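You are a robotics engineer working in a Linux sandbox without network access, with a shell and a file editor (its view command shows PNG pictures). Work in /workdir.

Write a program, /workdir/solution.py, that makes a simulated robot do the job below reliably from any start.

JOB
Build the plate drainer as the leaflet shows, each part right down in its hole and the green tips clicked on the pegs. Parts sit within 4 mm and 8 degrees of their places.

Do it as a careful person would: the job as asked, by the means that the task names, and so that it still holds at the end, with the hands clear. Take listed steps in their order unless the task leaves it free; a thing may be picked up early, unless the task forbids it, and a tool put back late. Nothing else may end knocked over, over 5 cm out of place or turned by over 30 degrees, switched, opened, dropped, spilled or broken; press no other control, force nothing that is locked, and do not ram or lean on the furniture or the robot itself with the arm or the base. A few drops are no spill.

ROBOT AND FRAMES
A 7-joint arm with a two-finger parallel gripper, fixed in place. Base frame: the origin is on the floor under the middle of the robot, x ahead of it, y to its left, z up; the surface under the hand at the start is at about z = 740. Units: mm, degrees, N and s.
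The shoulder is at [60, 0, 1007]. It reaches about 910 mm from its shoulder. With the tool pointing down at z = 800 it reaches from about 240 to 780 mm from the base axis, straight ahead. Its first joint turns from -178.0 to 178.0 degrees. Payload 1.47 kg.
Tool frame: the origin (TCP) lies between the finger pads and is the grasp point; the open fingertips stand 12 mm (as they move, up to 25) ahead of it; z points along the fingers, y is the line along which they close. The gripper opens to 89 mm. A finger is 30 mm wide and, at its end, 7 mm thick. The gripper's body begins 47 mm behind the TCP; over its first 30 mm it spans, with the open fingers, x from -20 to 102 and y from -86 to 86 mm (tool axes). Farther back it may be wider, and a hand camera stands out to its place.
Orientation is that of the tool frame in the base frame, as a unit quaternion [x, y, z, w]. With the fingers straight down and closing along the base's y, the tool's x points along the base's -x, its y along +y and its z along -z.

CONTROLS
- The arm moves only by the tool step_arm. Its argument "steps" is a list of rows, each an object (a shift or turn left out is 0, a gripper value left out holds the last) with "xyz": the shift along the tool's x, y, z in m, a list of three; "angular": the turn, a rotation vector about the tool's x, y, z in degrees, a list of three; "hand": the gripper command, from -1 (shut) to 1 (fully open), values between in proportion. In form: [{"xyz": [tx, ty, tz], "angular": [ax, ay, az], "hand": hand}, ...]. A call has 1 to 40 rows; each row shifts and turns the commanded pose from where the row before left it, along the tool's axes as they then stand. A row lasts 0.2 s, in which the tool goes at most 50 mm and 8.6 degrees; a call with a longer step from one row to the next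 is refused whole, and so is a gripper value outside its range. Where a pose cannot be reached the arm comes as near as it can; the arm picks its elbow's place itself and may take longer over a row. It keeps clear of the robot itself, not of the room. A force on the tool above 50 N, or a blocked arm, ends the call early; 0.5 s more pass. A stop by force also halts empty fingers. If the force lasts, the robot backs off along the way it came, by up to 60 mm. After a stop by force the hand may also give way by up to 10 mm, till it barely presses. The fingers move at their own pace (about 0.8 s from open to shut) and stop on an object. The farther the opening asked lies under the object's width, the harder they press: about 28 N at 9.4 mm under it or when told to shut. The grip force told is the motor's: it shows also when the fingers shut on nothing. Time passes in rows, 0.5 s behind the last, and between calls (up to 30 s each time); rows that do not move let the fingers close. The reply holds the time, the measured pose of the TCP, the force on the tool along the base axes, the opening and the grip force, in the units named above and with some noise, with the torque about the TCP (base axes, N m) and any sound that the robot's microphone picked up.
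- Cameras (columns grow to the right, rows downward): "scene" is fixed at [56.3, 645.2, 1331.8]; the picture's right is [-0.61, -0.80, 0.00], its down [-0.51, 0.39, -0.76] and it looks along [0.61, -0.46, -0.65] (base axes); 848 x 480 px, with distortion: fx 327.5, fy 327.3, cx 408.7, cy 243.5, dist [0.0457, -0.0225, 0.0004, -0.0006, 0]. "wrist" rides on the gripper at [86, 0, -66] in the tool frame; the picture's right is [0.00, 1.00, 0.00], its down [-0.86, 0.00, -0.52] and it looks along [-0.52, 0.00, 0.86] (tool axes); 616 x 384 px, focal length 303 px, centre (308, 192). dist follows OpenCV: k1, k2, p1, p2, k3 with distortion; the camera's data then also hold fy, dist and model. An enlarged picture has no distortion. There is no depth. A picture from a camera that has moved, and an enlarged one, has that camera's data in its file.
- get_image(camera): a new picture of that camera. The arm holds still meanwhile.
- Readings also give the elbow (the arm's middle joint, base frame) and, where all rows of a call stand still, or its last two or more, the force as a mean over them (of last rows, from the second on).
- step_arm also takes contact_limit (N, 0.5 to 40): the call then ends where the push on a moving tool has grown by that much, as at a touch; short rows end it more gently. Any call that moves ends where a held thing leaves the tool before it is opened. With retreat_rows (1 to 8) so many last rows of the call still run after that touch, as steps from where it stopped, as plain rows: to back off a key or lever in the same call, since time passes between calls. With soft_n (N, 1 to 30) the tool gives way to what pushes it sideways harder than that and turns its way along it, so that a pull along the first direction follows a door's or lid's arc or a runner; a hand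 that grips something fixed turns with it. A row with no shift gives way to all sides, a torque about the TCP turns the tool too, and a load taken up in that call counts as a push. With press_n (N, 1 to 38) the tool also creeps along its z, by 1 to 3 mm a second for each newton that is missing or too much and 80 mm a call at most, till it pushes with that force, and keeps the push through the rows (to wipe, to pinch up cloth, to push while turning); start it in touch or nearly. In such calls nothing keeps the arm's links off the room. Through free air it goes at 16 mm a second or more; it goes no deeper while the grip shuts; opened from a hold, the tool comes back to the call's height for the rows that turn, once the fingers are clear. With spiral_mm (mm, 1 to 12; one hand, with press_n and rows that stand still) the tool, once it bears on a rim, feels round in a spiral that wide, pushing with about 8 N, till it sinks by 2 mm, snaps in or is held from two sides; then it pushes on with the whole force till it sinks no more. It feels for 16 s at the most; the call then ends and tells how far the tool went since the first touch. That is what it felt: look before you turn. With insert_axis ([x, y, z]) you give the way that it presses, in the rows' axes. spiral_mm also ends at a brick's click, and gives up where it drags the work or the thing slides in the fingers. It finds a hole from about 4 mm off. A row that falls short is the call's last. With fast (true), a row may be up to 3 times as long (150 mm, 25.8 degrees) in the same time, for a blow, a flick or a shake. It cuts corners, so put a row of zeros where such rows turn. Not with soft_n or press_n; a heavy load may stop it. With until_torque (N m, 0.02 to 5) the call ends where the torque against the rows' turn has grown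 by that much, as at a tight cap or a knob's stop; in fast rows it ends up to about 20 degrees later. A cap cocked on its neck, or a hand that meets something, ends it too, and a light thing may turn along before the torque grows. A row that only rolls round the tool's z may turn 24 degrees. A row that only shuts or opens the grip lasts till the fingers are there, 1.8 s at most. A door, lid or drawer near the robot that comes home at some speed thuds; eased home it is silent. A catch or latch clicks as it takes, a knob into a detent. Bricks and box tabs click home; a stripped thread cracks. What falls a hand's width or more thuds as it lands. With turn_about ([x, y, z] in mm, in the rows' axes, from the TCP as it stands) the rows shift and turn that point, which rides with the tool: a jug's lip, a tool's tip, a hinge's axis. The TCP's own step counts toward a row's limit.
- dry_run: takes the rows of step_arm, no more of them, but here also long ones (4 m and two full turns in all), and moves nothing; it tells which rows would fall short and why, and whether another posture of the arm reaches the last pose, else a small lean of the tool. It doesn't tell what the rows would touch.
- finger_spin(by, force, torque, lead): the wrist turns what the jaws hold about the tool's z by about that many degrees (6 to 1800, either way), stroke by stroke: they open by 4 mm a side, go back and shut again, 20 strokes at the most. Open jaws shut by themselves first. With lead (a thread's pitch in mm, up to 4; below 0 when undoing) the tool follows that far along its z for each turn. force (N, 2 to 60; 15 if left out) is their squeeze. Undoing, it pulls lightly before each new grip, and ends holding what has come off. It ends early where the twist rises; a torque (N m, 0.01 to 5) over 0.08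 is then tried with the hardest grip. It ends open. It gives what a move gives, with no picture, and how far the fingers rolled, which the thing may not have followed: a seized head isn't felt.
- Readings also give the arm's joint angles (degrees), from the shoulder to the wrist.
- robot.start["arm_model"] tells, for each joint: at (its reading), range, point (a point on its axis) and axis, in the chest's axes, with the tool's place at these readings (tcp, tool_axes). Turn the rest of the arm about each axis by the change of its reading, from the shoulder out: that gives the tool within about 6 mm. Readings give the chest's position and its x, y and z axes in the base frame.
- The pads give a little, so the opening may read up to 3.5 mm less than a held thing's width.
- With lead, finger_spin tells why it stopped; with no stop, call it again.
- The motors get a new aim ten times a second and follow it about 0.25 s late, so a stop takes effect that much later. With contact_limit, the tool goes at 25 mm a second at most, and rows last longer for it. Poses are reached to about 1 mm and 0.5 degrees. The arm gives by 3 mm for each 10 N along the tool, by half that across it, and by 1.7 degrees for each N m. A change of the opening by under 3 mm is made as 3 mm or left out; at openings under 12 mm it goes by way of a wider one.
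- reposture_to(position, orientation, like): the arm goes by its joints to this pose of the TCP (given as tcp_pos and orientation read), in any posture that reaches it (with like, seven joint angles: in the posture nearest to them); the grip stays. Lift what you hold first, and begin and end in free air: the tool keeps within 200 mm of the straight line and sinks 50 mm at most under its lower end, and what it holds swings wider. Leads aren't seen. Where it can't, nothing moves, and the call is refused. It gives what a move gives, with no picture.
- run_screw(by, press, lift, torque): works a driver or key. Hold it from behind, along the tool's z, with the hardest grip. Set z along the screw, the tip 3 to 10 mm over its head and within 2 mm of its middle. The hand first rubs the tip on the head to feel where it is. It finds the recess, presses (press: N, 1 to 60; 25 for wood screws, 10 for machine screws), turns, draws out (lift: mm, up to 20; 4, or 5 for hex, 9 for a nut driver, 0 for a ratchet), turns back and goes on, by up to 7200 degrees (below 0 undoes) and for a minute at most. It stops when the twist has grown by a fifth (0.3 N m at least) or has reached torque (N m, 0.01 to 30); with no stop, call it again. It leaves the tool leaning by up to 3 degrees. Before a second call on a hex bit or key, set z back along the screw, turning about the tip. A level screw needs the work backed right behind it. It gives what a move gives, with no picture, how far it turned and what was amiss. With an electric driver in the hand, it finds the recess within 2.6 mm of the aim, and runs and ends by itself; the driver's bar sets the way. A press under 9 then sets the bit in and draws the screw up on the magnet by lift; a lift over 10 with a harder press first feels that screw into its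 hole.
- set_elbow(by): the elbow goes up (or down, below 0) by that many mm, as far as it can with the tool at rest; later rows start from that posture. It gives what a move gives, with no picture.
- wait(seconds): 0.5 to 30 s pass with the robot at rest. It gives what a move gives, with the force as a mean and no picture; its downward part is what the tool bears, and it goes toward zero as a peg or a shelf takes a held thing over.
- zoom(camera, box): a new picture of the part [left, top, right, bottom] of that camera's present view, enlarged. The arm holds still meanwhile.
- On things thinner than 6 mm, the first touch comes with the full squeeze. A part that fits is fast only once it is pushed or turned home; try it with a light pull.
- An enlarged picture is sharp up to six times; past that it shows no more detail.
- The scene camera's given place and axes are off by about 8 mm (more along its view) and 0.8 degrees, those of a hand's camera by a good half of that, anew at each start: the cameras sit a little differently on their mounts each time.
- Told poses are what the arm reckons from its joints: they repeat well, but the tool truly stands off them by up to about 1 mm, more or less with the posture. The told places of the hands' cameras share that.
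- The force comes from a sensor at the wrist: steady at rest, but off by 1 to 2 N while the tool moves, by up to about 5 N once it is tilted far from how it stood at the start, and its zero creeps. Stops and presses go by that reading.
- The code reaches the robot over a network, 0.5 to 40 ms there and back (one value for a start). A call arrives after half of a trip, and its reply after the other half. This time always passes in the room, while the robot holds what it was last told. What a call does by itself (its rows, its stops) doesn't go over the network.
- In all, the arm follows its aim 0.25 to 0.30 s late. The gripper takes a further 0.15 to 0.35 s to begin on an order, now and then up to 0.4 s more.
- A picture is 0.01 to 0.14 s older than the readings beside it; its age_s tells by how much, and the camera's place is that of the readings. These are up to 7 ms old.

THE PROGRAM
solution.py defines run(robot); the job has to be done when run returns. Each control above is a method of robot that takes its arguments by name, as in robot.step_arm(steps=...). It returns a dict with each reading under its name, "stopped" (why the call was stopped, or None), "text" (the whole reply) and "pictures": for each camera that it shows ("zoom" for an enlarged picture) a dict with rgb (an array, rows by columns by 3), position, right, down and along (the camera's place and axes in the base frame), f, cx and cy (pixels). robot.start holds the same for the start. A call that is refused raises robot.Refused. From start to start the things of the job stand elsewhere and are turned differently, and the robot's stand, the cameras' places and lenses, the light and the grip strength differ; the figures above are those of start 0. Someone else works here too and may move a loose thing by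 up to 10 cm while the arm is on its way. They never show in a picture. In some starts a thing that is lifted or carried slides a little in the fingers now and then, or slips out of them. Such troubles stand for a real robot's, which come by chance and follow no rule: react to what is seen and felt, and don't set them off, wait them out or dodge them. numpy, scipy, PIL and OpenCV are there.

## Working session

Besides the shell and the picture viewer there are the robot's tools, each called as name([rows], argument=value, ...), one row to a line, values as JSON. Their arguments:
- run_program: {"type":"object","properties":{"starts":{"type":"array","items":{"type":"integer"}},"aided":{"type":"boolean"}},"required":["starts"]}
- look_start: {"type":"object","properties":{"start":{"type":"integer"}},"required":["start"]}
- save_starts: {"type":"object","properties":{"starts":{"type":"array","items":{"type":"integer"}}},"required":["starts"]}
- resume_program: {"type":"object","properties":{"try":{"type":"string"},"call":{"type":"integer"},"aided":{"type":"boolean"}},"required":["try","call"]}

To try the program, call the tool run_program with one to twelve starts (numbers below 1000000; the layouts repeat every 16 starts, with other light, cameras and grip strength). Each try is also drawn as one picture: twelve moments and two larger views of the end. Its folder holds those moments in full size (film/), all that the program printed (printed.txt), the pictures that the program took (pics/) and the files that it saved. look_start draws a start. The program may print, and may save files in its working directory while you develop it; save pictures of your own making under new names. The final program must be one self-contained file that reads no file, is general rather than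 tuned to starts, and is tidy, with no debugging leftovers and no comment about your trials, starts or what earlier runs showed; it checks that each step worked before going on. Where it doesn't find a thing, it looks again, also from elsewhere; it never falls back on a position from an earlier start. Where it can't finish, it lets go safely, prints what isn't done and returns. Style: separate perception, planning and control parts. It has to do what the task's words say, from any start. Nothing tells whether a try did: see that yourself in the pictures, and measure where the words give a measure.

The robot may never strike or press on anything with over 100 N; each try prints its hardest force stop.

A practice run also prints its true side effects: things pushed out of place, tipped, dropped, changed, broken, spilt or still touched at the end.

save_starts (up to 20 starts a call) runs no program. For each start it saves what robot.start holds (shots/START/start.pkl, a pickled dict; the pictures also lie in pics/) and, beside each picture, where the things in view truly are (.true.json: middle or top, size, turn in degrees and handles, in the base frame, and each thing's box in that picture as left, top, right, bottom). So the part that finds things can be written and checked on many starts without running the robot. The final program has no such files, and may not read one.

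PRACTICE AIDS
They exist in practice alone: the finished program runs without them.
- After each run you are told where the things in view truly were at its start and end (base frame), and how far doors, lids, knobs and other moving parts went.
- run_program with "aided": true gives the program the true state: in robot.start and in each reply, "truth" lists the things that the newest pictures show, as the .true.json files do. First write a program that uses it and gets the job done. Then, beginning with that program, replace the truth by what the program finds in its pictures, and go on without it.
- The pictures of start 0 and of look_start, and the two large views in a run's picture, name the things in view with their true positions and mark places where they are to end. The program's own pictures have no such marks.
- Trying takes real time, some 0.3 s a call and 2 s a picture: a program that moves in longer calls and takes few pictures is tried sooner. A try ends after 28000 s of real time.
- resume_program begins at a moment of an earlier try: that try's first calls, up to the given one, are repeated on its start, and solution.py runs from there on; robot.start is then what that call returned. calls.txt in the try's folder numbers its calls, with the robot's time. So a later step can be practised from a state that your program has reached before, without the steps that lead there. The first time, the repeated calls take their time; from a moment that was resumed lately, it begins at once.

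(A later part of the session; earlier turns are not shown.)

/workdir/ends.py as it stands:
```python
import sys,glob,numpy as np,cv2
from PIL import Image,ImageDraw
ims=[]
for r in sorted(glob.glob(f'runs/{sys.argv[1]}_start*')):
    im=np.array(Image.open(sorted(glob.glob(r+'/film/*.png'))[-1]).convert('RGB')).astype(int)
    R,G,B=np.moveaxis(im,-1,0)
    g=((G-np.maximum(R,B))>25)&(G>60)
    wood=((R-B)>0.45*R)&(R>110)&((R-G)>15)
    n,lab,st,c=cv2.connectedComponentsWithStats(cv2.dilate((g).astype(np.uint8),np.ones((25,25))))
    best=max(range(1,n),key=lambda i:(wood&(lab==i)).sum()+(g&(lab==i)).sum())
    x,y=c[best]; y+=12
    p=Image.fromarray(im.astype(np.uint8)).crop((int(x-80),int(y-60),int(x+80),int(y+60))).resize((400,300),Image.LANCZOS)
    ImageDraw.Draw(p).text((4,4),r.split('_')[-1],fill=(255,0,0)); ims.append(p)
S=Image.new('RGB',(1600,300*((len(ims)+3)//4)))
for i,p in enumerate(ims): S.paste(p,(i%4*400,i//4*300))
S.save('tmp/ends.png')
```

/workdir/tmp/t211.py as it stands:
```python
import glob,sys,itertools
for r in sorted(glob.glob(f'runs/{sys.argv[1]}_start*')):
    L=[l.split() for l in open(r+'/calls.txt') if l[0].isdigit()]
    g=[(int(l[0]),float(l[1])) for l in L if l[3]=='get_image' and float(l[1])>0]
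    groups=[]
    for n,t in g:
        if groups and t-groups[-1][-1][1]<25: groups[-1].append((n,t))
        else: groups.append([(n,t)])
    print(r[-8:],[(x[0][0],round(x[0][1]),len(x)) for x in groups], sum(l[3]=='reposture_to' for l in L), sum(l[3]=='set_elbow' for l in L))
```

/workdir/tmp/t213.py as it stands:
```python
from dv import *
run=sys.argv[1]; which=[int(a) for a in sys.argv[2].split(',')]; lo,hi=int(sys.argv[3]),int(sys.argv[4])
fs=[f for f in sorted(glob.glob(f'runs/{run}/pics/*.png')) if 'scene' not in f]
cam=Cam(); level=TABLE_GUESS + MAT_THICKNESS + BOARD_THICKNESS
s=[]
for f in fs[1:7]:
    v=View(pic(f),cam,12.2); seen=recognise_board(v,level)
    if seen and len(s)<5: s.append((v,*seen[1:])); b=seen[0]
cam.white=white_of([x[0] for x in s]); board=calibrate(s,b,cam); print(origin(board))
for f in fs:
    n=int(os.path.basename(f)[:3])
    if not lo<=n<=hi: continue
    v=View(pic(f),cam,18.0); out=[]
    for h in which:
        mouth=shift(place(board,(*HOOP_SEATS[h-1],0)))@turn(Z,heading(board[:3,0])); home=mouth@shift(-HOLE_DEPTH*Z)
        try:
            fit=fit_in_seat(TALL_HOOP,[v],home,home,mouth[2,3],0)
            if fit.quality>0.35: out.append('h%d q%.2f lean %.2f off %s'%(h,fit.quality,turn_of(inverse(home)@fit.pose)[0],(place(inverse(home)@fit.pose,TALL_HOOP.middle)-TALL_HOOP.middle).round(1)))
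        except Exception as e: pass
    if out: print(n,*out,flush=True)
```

```bash
cd /workdir && python3 ends.py 063 && python3 tmp/t211.py 063; cat runs/063_start*/printed.txt | sort | uniq -c; ls runs/063_start246/pics | grep png | tr '\n' ' '; PYTHONPATH=.:$PYTHONPATH timeout 100 python3 tmp/t213.py 063_start246 1 200 700
```

```text
start243 [(3, 5, 13), (383, 544, 1), (428, 605, 1), (473, 690, 1), (495, 720, 1)] 1 0
start245 [(3, 4, 14), (290, 457, 1), (350, 547, 6), (395, 619, 1)] 1 0
start246 [(3, 4, 12), (232, 349, 7), (291, 481, 1), (345, 565, 7), (401, 697, 1), (425, 732, 1), (446, 765, 7), (474, 820, 1), (495, 851, 1), (560, 1004, 1)] 4 0
start247 [(3, 4, 15), (345, 503, 1), (368, 534, 1), (391, 568, 1), (413, 600, 1), (436, 630, 1)] 2 0
start248 [(3, 3, 11), (391, 570, 1), (435, 626, 1), (454, 653, 1), (477, 686, 1)] 1 0
start249 [(3, 5, 21), (133, 207, 5), (323, 480, 1), (343, 510, 7), (371, 566, 1), (437, 665, 1), (462, 699, 1)] 0 0
start250 [(3, 3, 23), (387, 567, 1), (432, 630, 1), (454, 665, 1), (504, 782, 1), (521, 809, 1)] 1 0
start251 [(3, 4, 18), (197, 317, 1), (431, 642, 1), (452, 671, 1), (475, 701, 1)] 0 0
start252 [(3, 4, 23), (282, 426, 7), (395, 606, 1), (418, 636, 1), (441, 666, 1), (462, 698, 1), (486, 734, 1)] 1 0
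start256 [(3, 4, 13), (140, 226, 5), (361, 551, 1), (447, 688, 3), (476, 730, 1)] 1 0
start257 [(3, 4, 14), (299, 426, 1), (322, 458, 1), (345, 492, 7), (378, 564, 1), (422, 632, 1), (447, 669, 2)] 1 0
start260 [(3, 4, 27), (145, 256, 9), (386, 602, 1), (436, 671, 1), (458, 704, 1), (480, 738, 1)] 4 0
     12 The plate drainer is built.
000_scene.png 000_wrist.png 003_wrist.png 006_wrist.png 008_wrist.png 011_wrist.png 013_wrist.png 016_wrist.png 018_wrist.png 021_wrist.png 024_wrist.png 027_wrist.png 029_wrist.png 032_wrist.png 037_zoom.png 047_zoom.png 048_zoom.png 059_zoom.png 063_zoom.png 073_zoom.png 074_zoom.png 084_zoom.png 088_zoom.png 095_zoom.png 096_zoom.png 107_zoom.png 110_zoom.png 117_zoom.png 118_zoom.png 129_zoom.png 132_zoom.png 139_zoom.png 150_zoom.png 154_zoom.png 161_zoom.png 172_zoom.png 176_zoom.png 182_zoom.png 194_zoom.png 197_zoom.png 204_zoom.png 214_zoom.png 218_zoom.png 226_zoom.png 237_zoom.png 241_zoom.png 249_zoom.png 259_zoom.png 262_zoom.png 270_wrist.png 272_wrist.png 274_wrist.png 276_wrist.png 279_wrist.png 281_wrist.png 283_wrist.png 285_zoom.png 287_zoom.png 291_zoom.png 302_zoom.png 313_zoom.png 315_zoom.png 317_zoom.png 319_zoom.png 323_zoom.png 331_zoom.png 333_zoom.png 334_wrist.png 345_zoom.png 349_zoom.png 357_zoom.png 367_zoom.png 370_zoom.png 378_zoom.png 382_zoom.png 391_wrist.png 393_wrist.png 395_wrist.png 398_wrist.png 400_wrist.png 402_wrist.png 404_wrist.png 406_zoom.png 408_zoom.png 413_zoom.png 423_zoom.png 430_zoom.png 432_zoom.png 434_zoom.png 436_zoom.png 439_zoom.png 448_zoom.png 450_zoom.png 451_wrist.png 461_zoom.png 466_zoom.png 475_zoom.png 476_wrist.png 485_zoom.png 490_zoom.png 498_wrist.png 500_wrist.png 502_wrist.png 504_wrist.png 506_wrist.png 508_wrist.png 510_wrist.png 512_zoom.png 514_zoom.png 518_zoom.png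 526_zoom.png 527_wrist.png 538_zoom.png 541_zoom.png 548_zoom.png 549_wrist.png 560_zoom.png 562_zoom.png 564_zoom.png 566_zoom.png 570_zoom.png 576_zoom.png 582_zoom.png 584_zoom.png 586_zoom.png 589_zoom.png 597_zoom.png 603_zoom.png 608_zoom.png 615_zoom.png 616_wrist.png 628_zoom.png [320.84 456.28 775.85]
226 h1 q0.45 lean -0.02 off [-0.1 -0.7  0. ]
237 h1 q0.76 lean 0.20 off [ 0.2 -0.2 -0. ]
249 h1 q0.67 lean 0.27 off [ 0.2 -0.1 -0. ]
259 h1 q0.78 lean 0.07 off [ 0.2 -0.  -0. ]
270 h1 q0.74 lean 0.24 off [ 0.3 -0.2 -0. ]
272 h1 q0.82 lean -0.12 off [-0.1  0.   0. ]
276 h1 q0.83 lean 0.18 off [ 0.8 -0.3  0. ]
279 h1 q0.82 lean 0.98 off [ 0.4 -1.   0. ]
281 h1 q0.80 lean 0.12 off [ 0.3 -0.6  0. ]
283 h1 q0.75 lean 0.91 off [ 0.7 -0.6 -0. ]
285 h1 q0.85 lean 0.52 off [-0.  -0.5 -0. ]
331 h1 q0.46 lean 0.10 off [ 0.2 -0.  -0. ]
333 h1 q0.63 lean -0.54 off [0.  0.1 0.1]
334 h1 q0.66 lean -0.49 off [0.1 0.1 0.1]
345 h1 q0.60 lean 0.48 off [ 0.1 -0.6 -0. ]
357 h1 q0.80 lean -0.12 off [-0.2  0.   0. ]
367 h1 q0.76 lean -0.45 off [0.1 0.2 0. ]
370 h1 q0.78 lean -0.08 off [ 0.1 -0.  -0. ]
378 h1 q0.79 lean -0.15 off [0.2 0.1 0. ]
382 h1 q0.86 lean 0.86 off [ 0.2 -1.1  0. ]
391 h1 q0.76 lean 4.18 off [-0.5 -3.8 -0.1]
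393 h1 q0.67 lean 3.33 off [-0.9 -3.1 -0.1]
395 h1 q0.61 lean 3.84 off [ 0.1 -3.7 -0.1]
398 h1 q0.69 lean 4.94 off [ 0.4 -4.5 -0.1]
400 h1 q0.63 lean 4.82 off [ 1.4 -4.1 -0.1]
402 h1 q0.72 lean 4.73 off [ 0.3 -4.1 -0.2]
404 h1 q0.69 lean 3.29 off [ 0.6 -3.4 -0.1]
406 h1 q0.86 lean 4.46 off [ 0.3 -3.7 -0.2]
408 h1 q0.65 lean 3.50 off [ 0.3 -3.6 -0. ]
413 h1 q0.71 lean 3.27 off [ 0.  -3.3 -0.1]
432 h1 q0.86 lean 3.63 off [ 0.2 -3.5 -0.1]
434 h1 q0.93 lean 2.53 off [ 0.5 -2.4 -0.1]
448 h1 q0.77 lean 3.30 off [ 0.6 -3.4 -0.1]
451 h1 q0.66 lean 3.13 off [ 0.  -3.2 -0. ]
475 h1 q0.68 lean 3.05 off [ 0.1 -2.8 -0.1]
476 h1 q0.74 lean 3.94 off [ 0.3 -3.5 -0.2]
498 h1 q0.70 lean 4.44 off [ 0.7 -4.1 -0.2]
500 h1 q0.36 lean 1.98 off [-0.6 -2.  -0. ]
502 h1 q0.71 lean 4.13 off [-0.1 -4.  -0.1]
508 h1 q0.71 lean 4.88 off [ 0.6 -4.6 -0.1]
510 h1 q0.87 lean 4.43 off [ 0.1 -4.2 -0.1]
526 h1 q0.67 lean 2.84 off [-0.1 -2.5 -0. ]
527 h1 q0.67 lean 2.46 off [-0.4 -2.1 -0. ]
538 h1 q0.84 lean 1.60 off [-0.2 -1.4 -0. ]
```

View /workdir/tmp/ends.png

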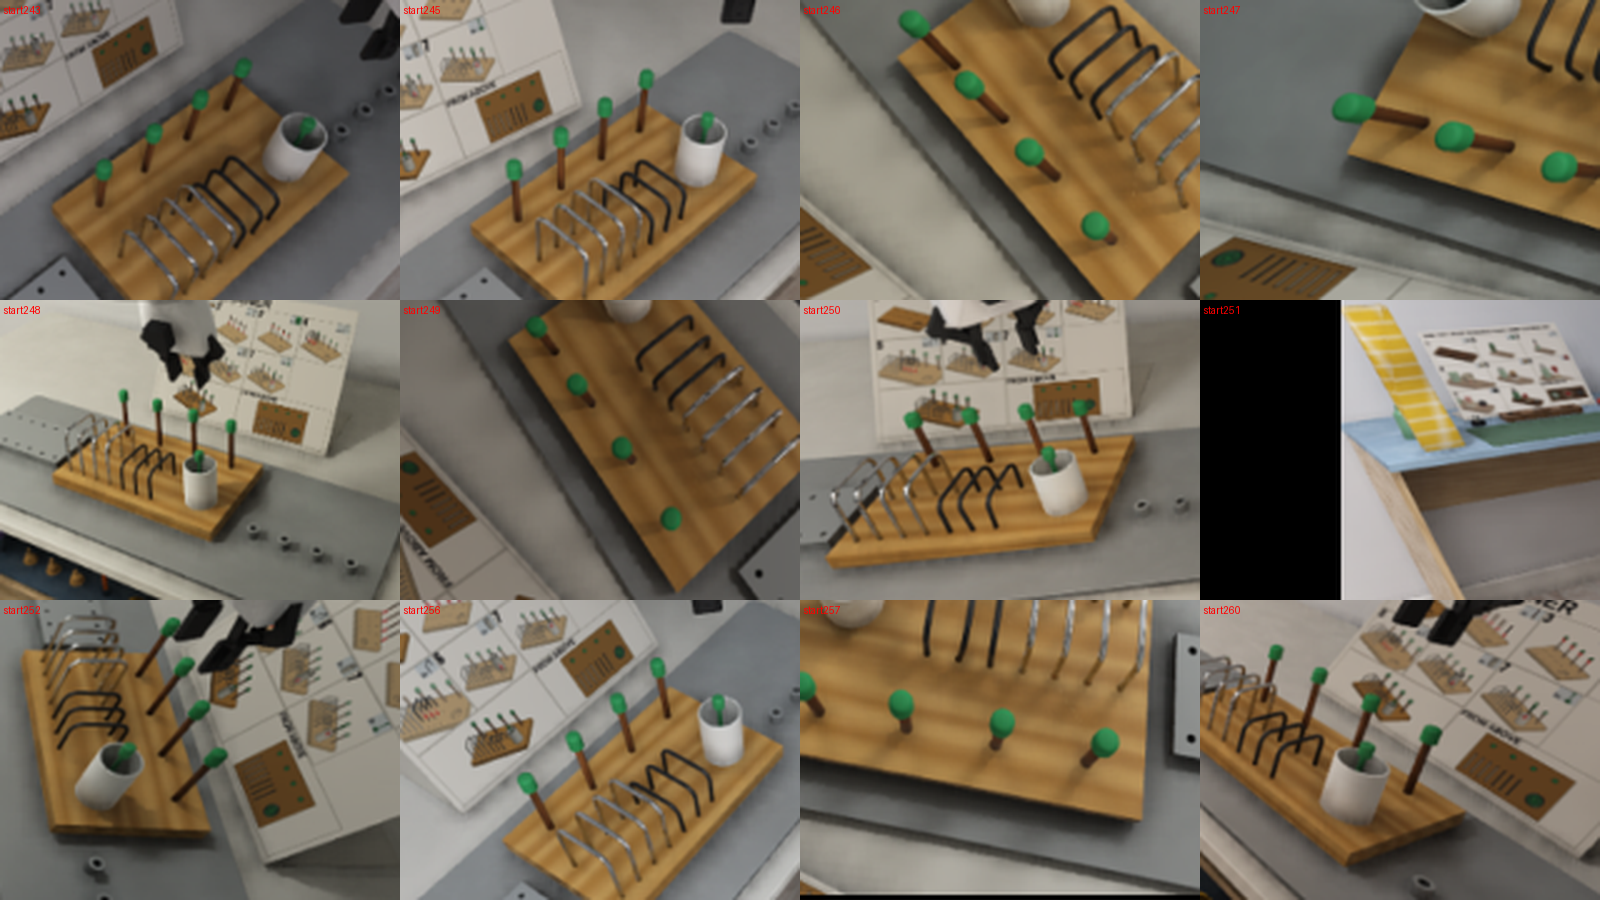

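```bash
cd /workdir && python3 - <<'E'
from PIL import Image, ImageDraw
import glob,os,re
def last(st): return sorted(glob.glob(f'runs/063_start{st}/film/*.png'))[-1]
ims=[Image.open(last(s)).convert('RGB') for s in (246,247,251)]
print([i.size for i in ims])
W=max(i.width for i in ims); H=max(i.height for i in ims)
S=Image.new('RGB',(W*2,H*2))
for k,(i,s) in enumerate(zip(ims,(246,247,251))):
    ImageDraw.Draw(i).text((3,3),str(s),fill=(255,0,0)); S.paste(i,(W*(k%2),H*(k//2)))
S.thumbnail((1700,1100)); S.save('tmp/e3.png')
# first picture of every search episode
out=[]
for d in sorted(glob.glob('runs/063_start*')):
    fs=sorted(glob.glob(d+'/pics/*.png')); run=[]
    for f in fs[2:]+['end_zoom']:
        if 'wrist' in f: run.append(f)
        else:
            if len(run)>=3 and int(os.path.basename(run[0])[:3])>40: out.append((d[-3:],run[0],len(run)))
            run=[]
print([(a,os.path.basename(b)[:3],c) for a,b,c in out])
w,h=420,262
S=Image.new('RGB',(w*4,h*((len(out)+3)//4)))
for k,(a,b,c) in enumerate(out):
    p=Image.open(b).convert('RGB').resize((w,h)); ImageDraw.Draw(p).text((3,3),a+' '+os.path.basename(b)[:3],fill=(255,0,0)); S.paste(p,(w*(k%4),h*(k//4)))
S.save('tmp/eps.png')
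E
cmp solution.py tmp/final_063.py && cmp solution.py runs/063_start260/solution.py && echo same
```

```text
[(640, 400), (640, 400), (640, 400)]
[('245', '392', 5), ('246', '270', 7), ('246', '391', 7), ('246', '498', 7), ('249', '158', 5), ('249', '384', 7), ('252', '318', 7), ('256', '167', 5), ('256', '494', 3), ('257', '388', 7), ('260', '174', 9)]
same
```

View /workdir/tmp/e3.png

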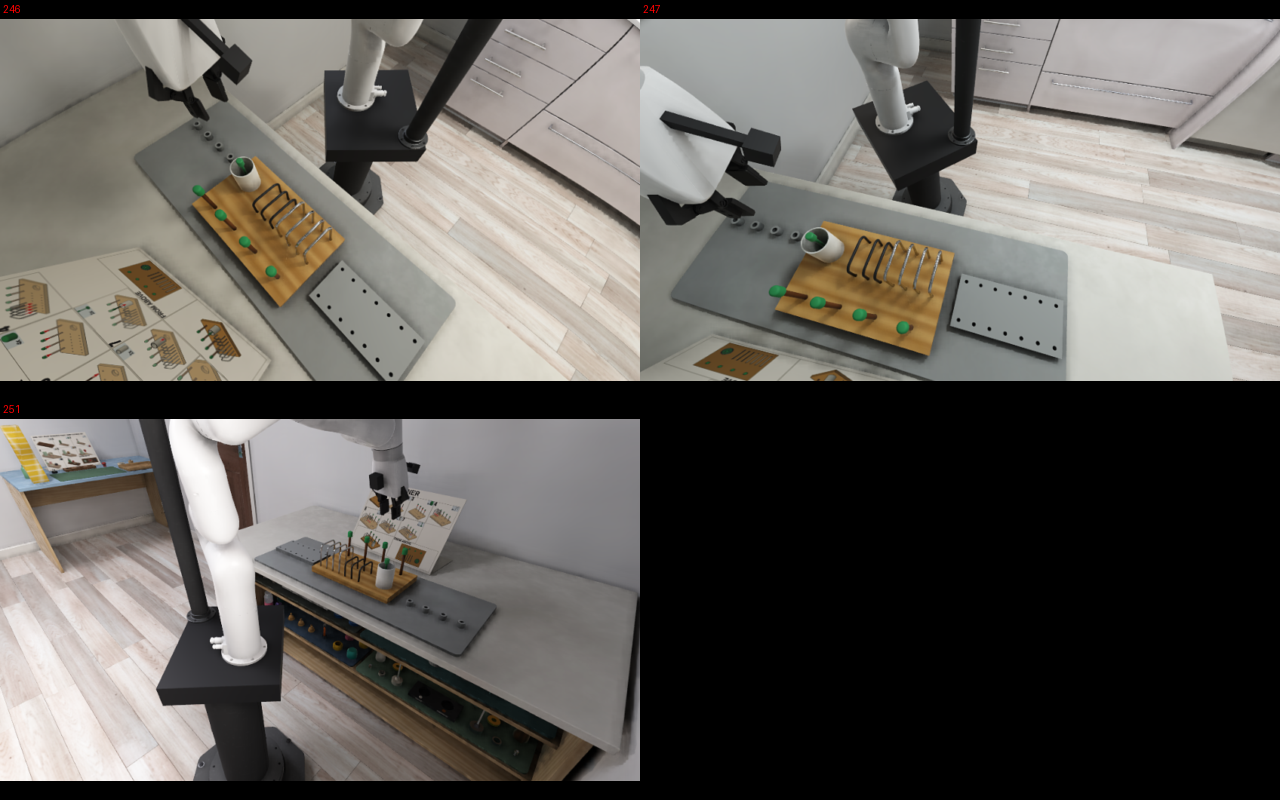

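View /workdir/tmp/eps.png

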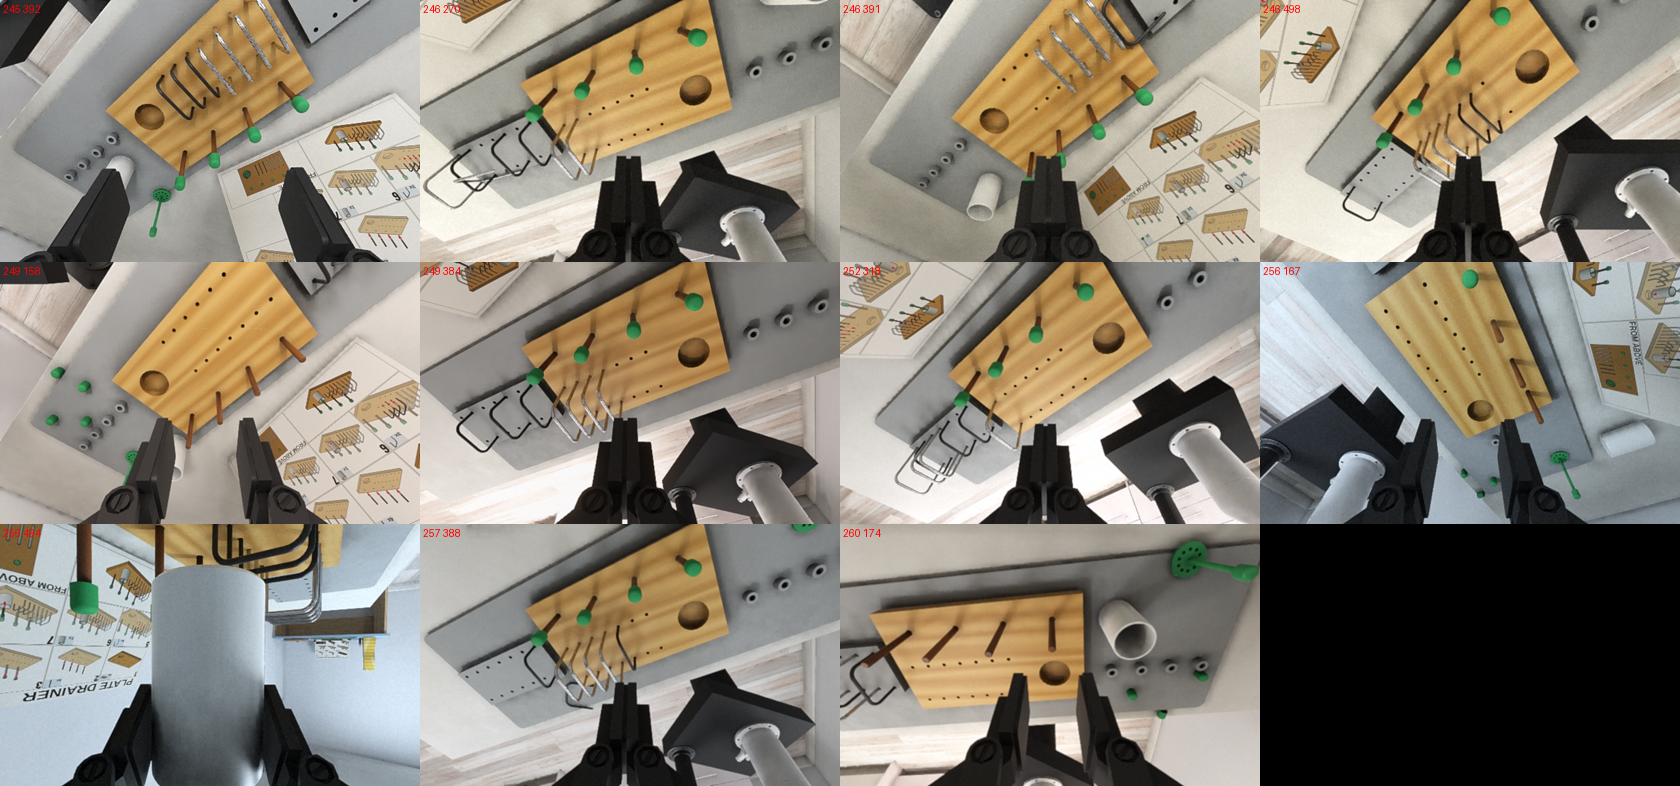

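```bash
cd /workdir && cmp solution.py runs/063_start246/solution.py && echo "same file as tested"; grep -n "open(\|pickle\|DEV\|truth\|imwrite\|\.save(\|print(" solution.py; grep -n "^import\|^from" solution.py; grep -niE "#.*(start [0-9]|trial|earlier run|debug|todo)" solution.py; sed -n 1,16p solution.py
```

```text
same file as tested
2409:        print("The plate drainer is built.")
2411:        print(f"Stopped: {trouble}. Not done: {', '.join(seat.name for seat in builder.to_do)}.")
6:from contextlib import suppress
7:from copy import copy
8:from functools import partial
10:import cv2
11:import numpy as np
12:from scipy.ndimage import gaussian_filter, maximum_filter
13:from scipy.optimize import least_squares
14:from scipy.spatial.transform import Rotation
"""Builds the plate drainer: pegs, green tips, tall hoops, low hoops, pot, drain insert.

Lengths are mm, angles degrees. A pose is a 4 x 4 matrix in the base frame; most
helpers also take stacks of poses.
"""
from contextlib import suppress
from copy import copy
from functools import partial

import cv2
import numpy as np
from scipy.ndimage import gaussian_filter, maximum_filter
from scipy.optimize import least_squares
from scipy.spatial.transform import Rotation

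# =============================================================================
```

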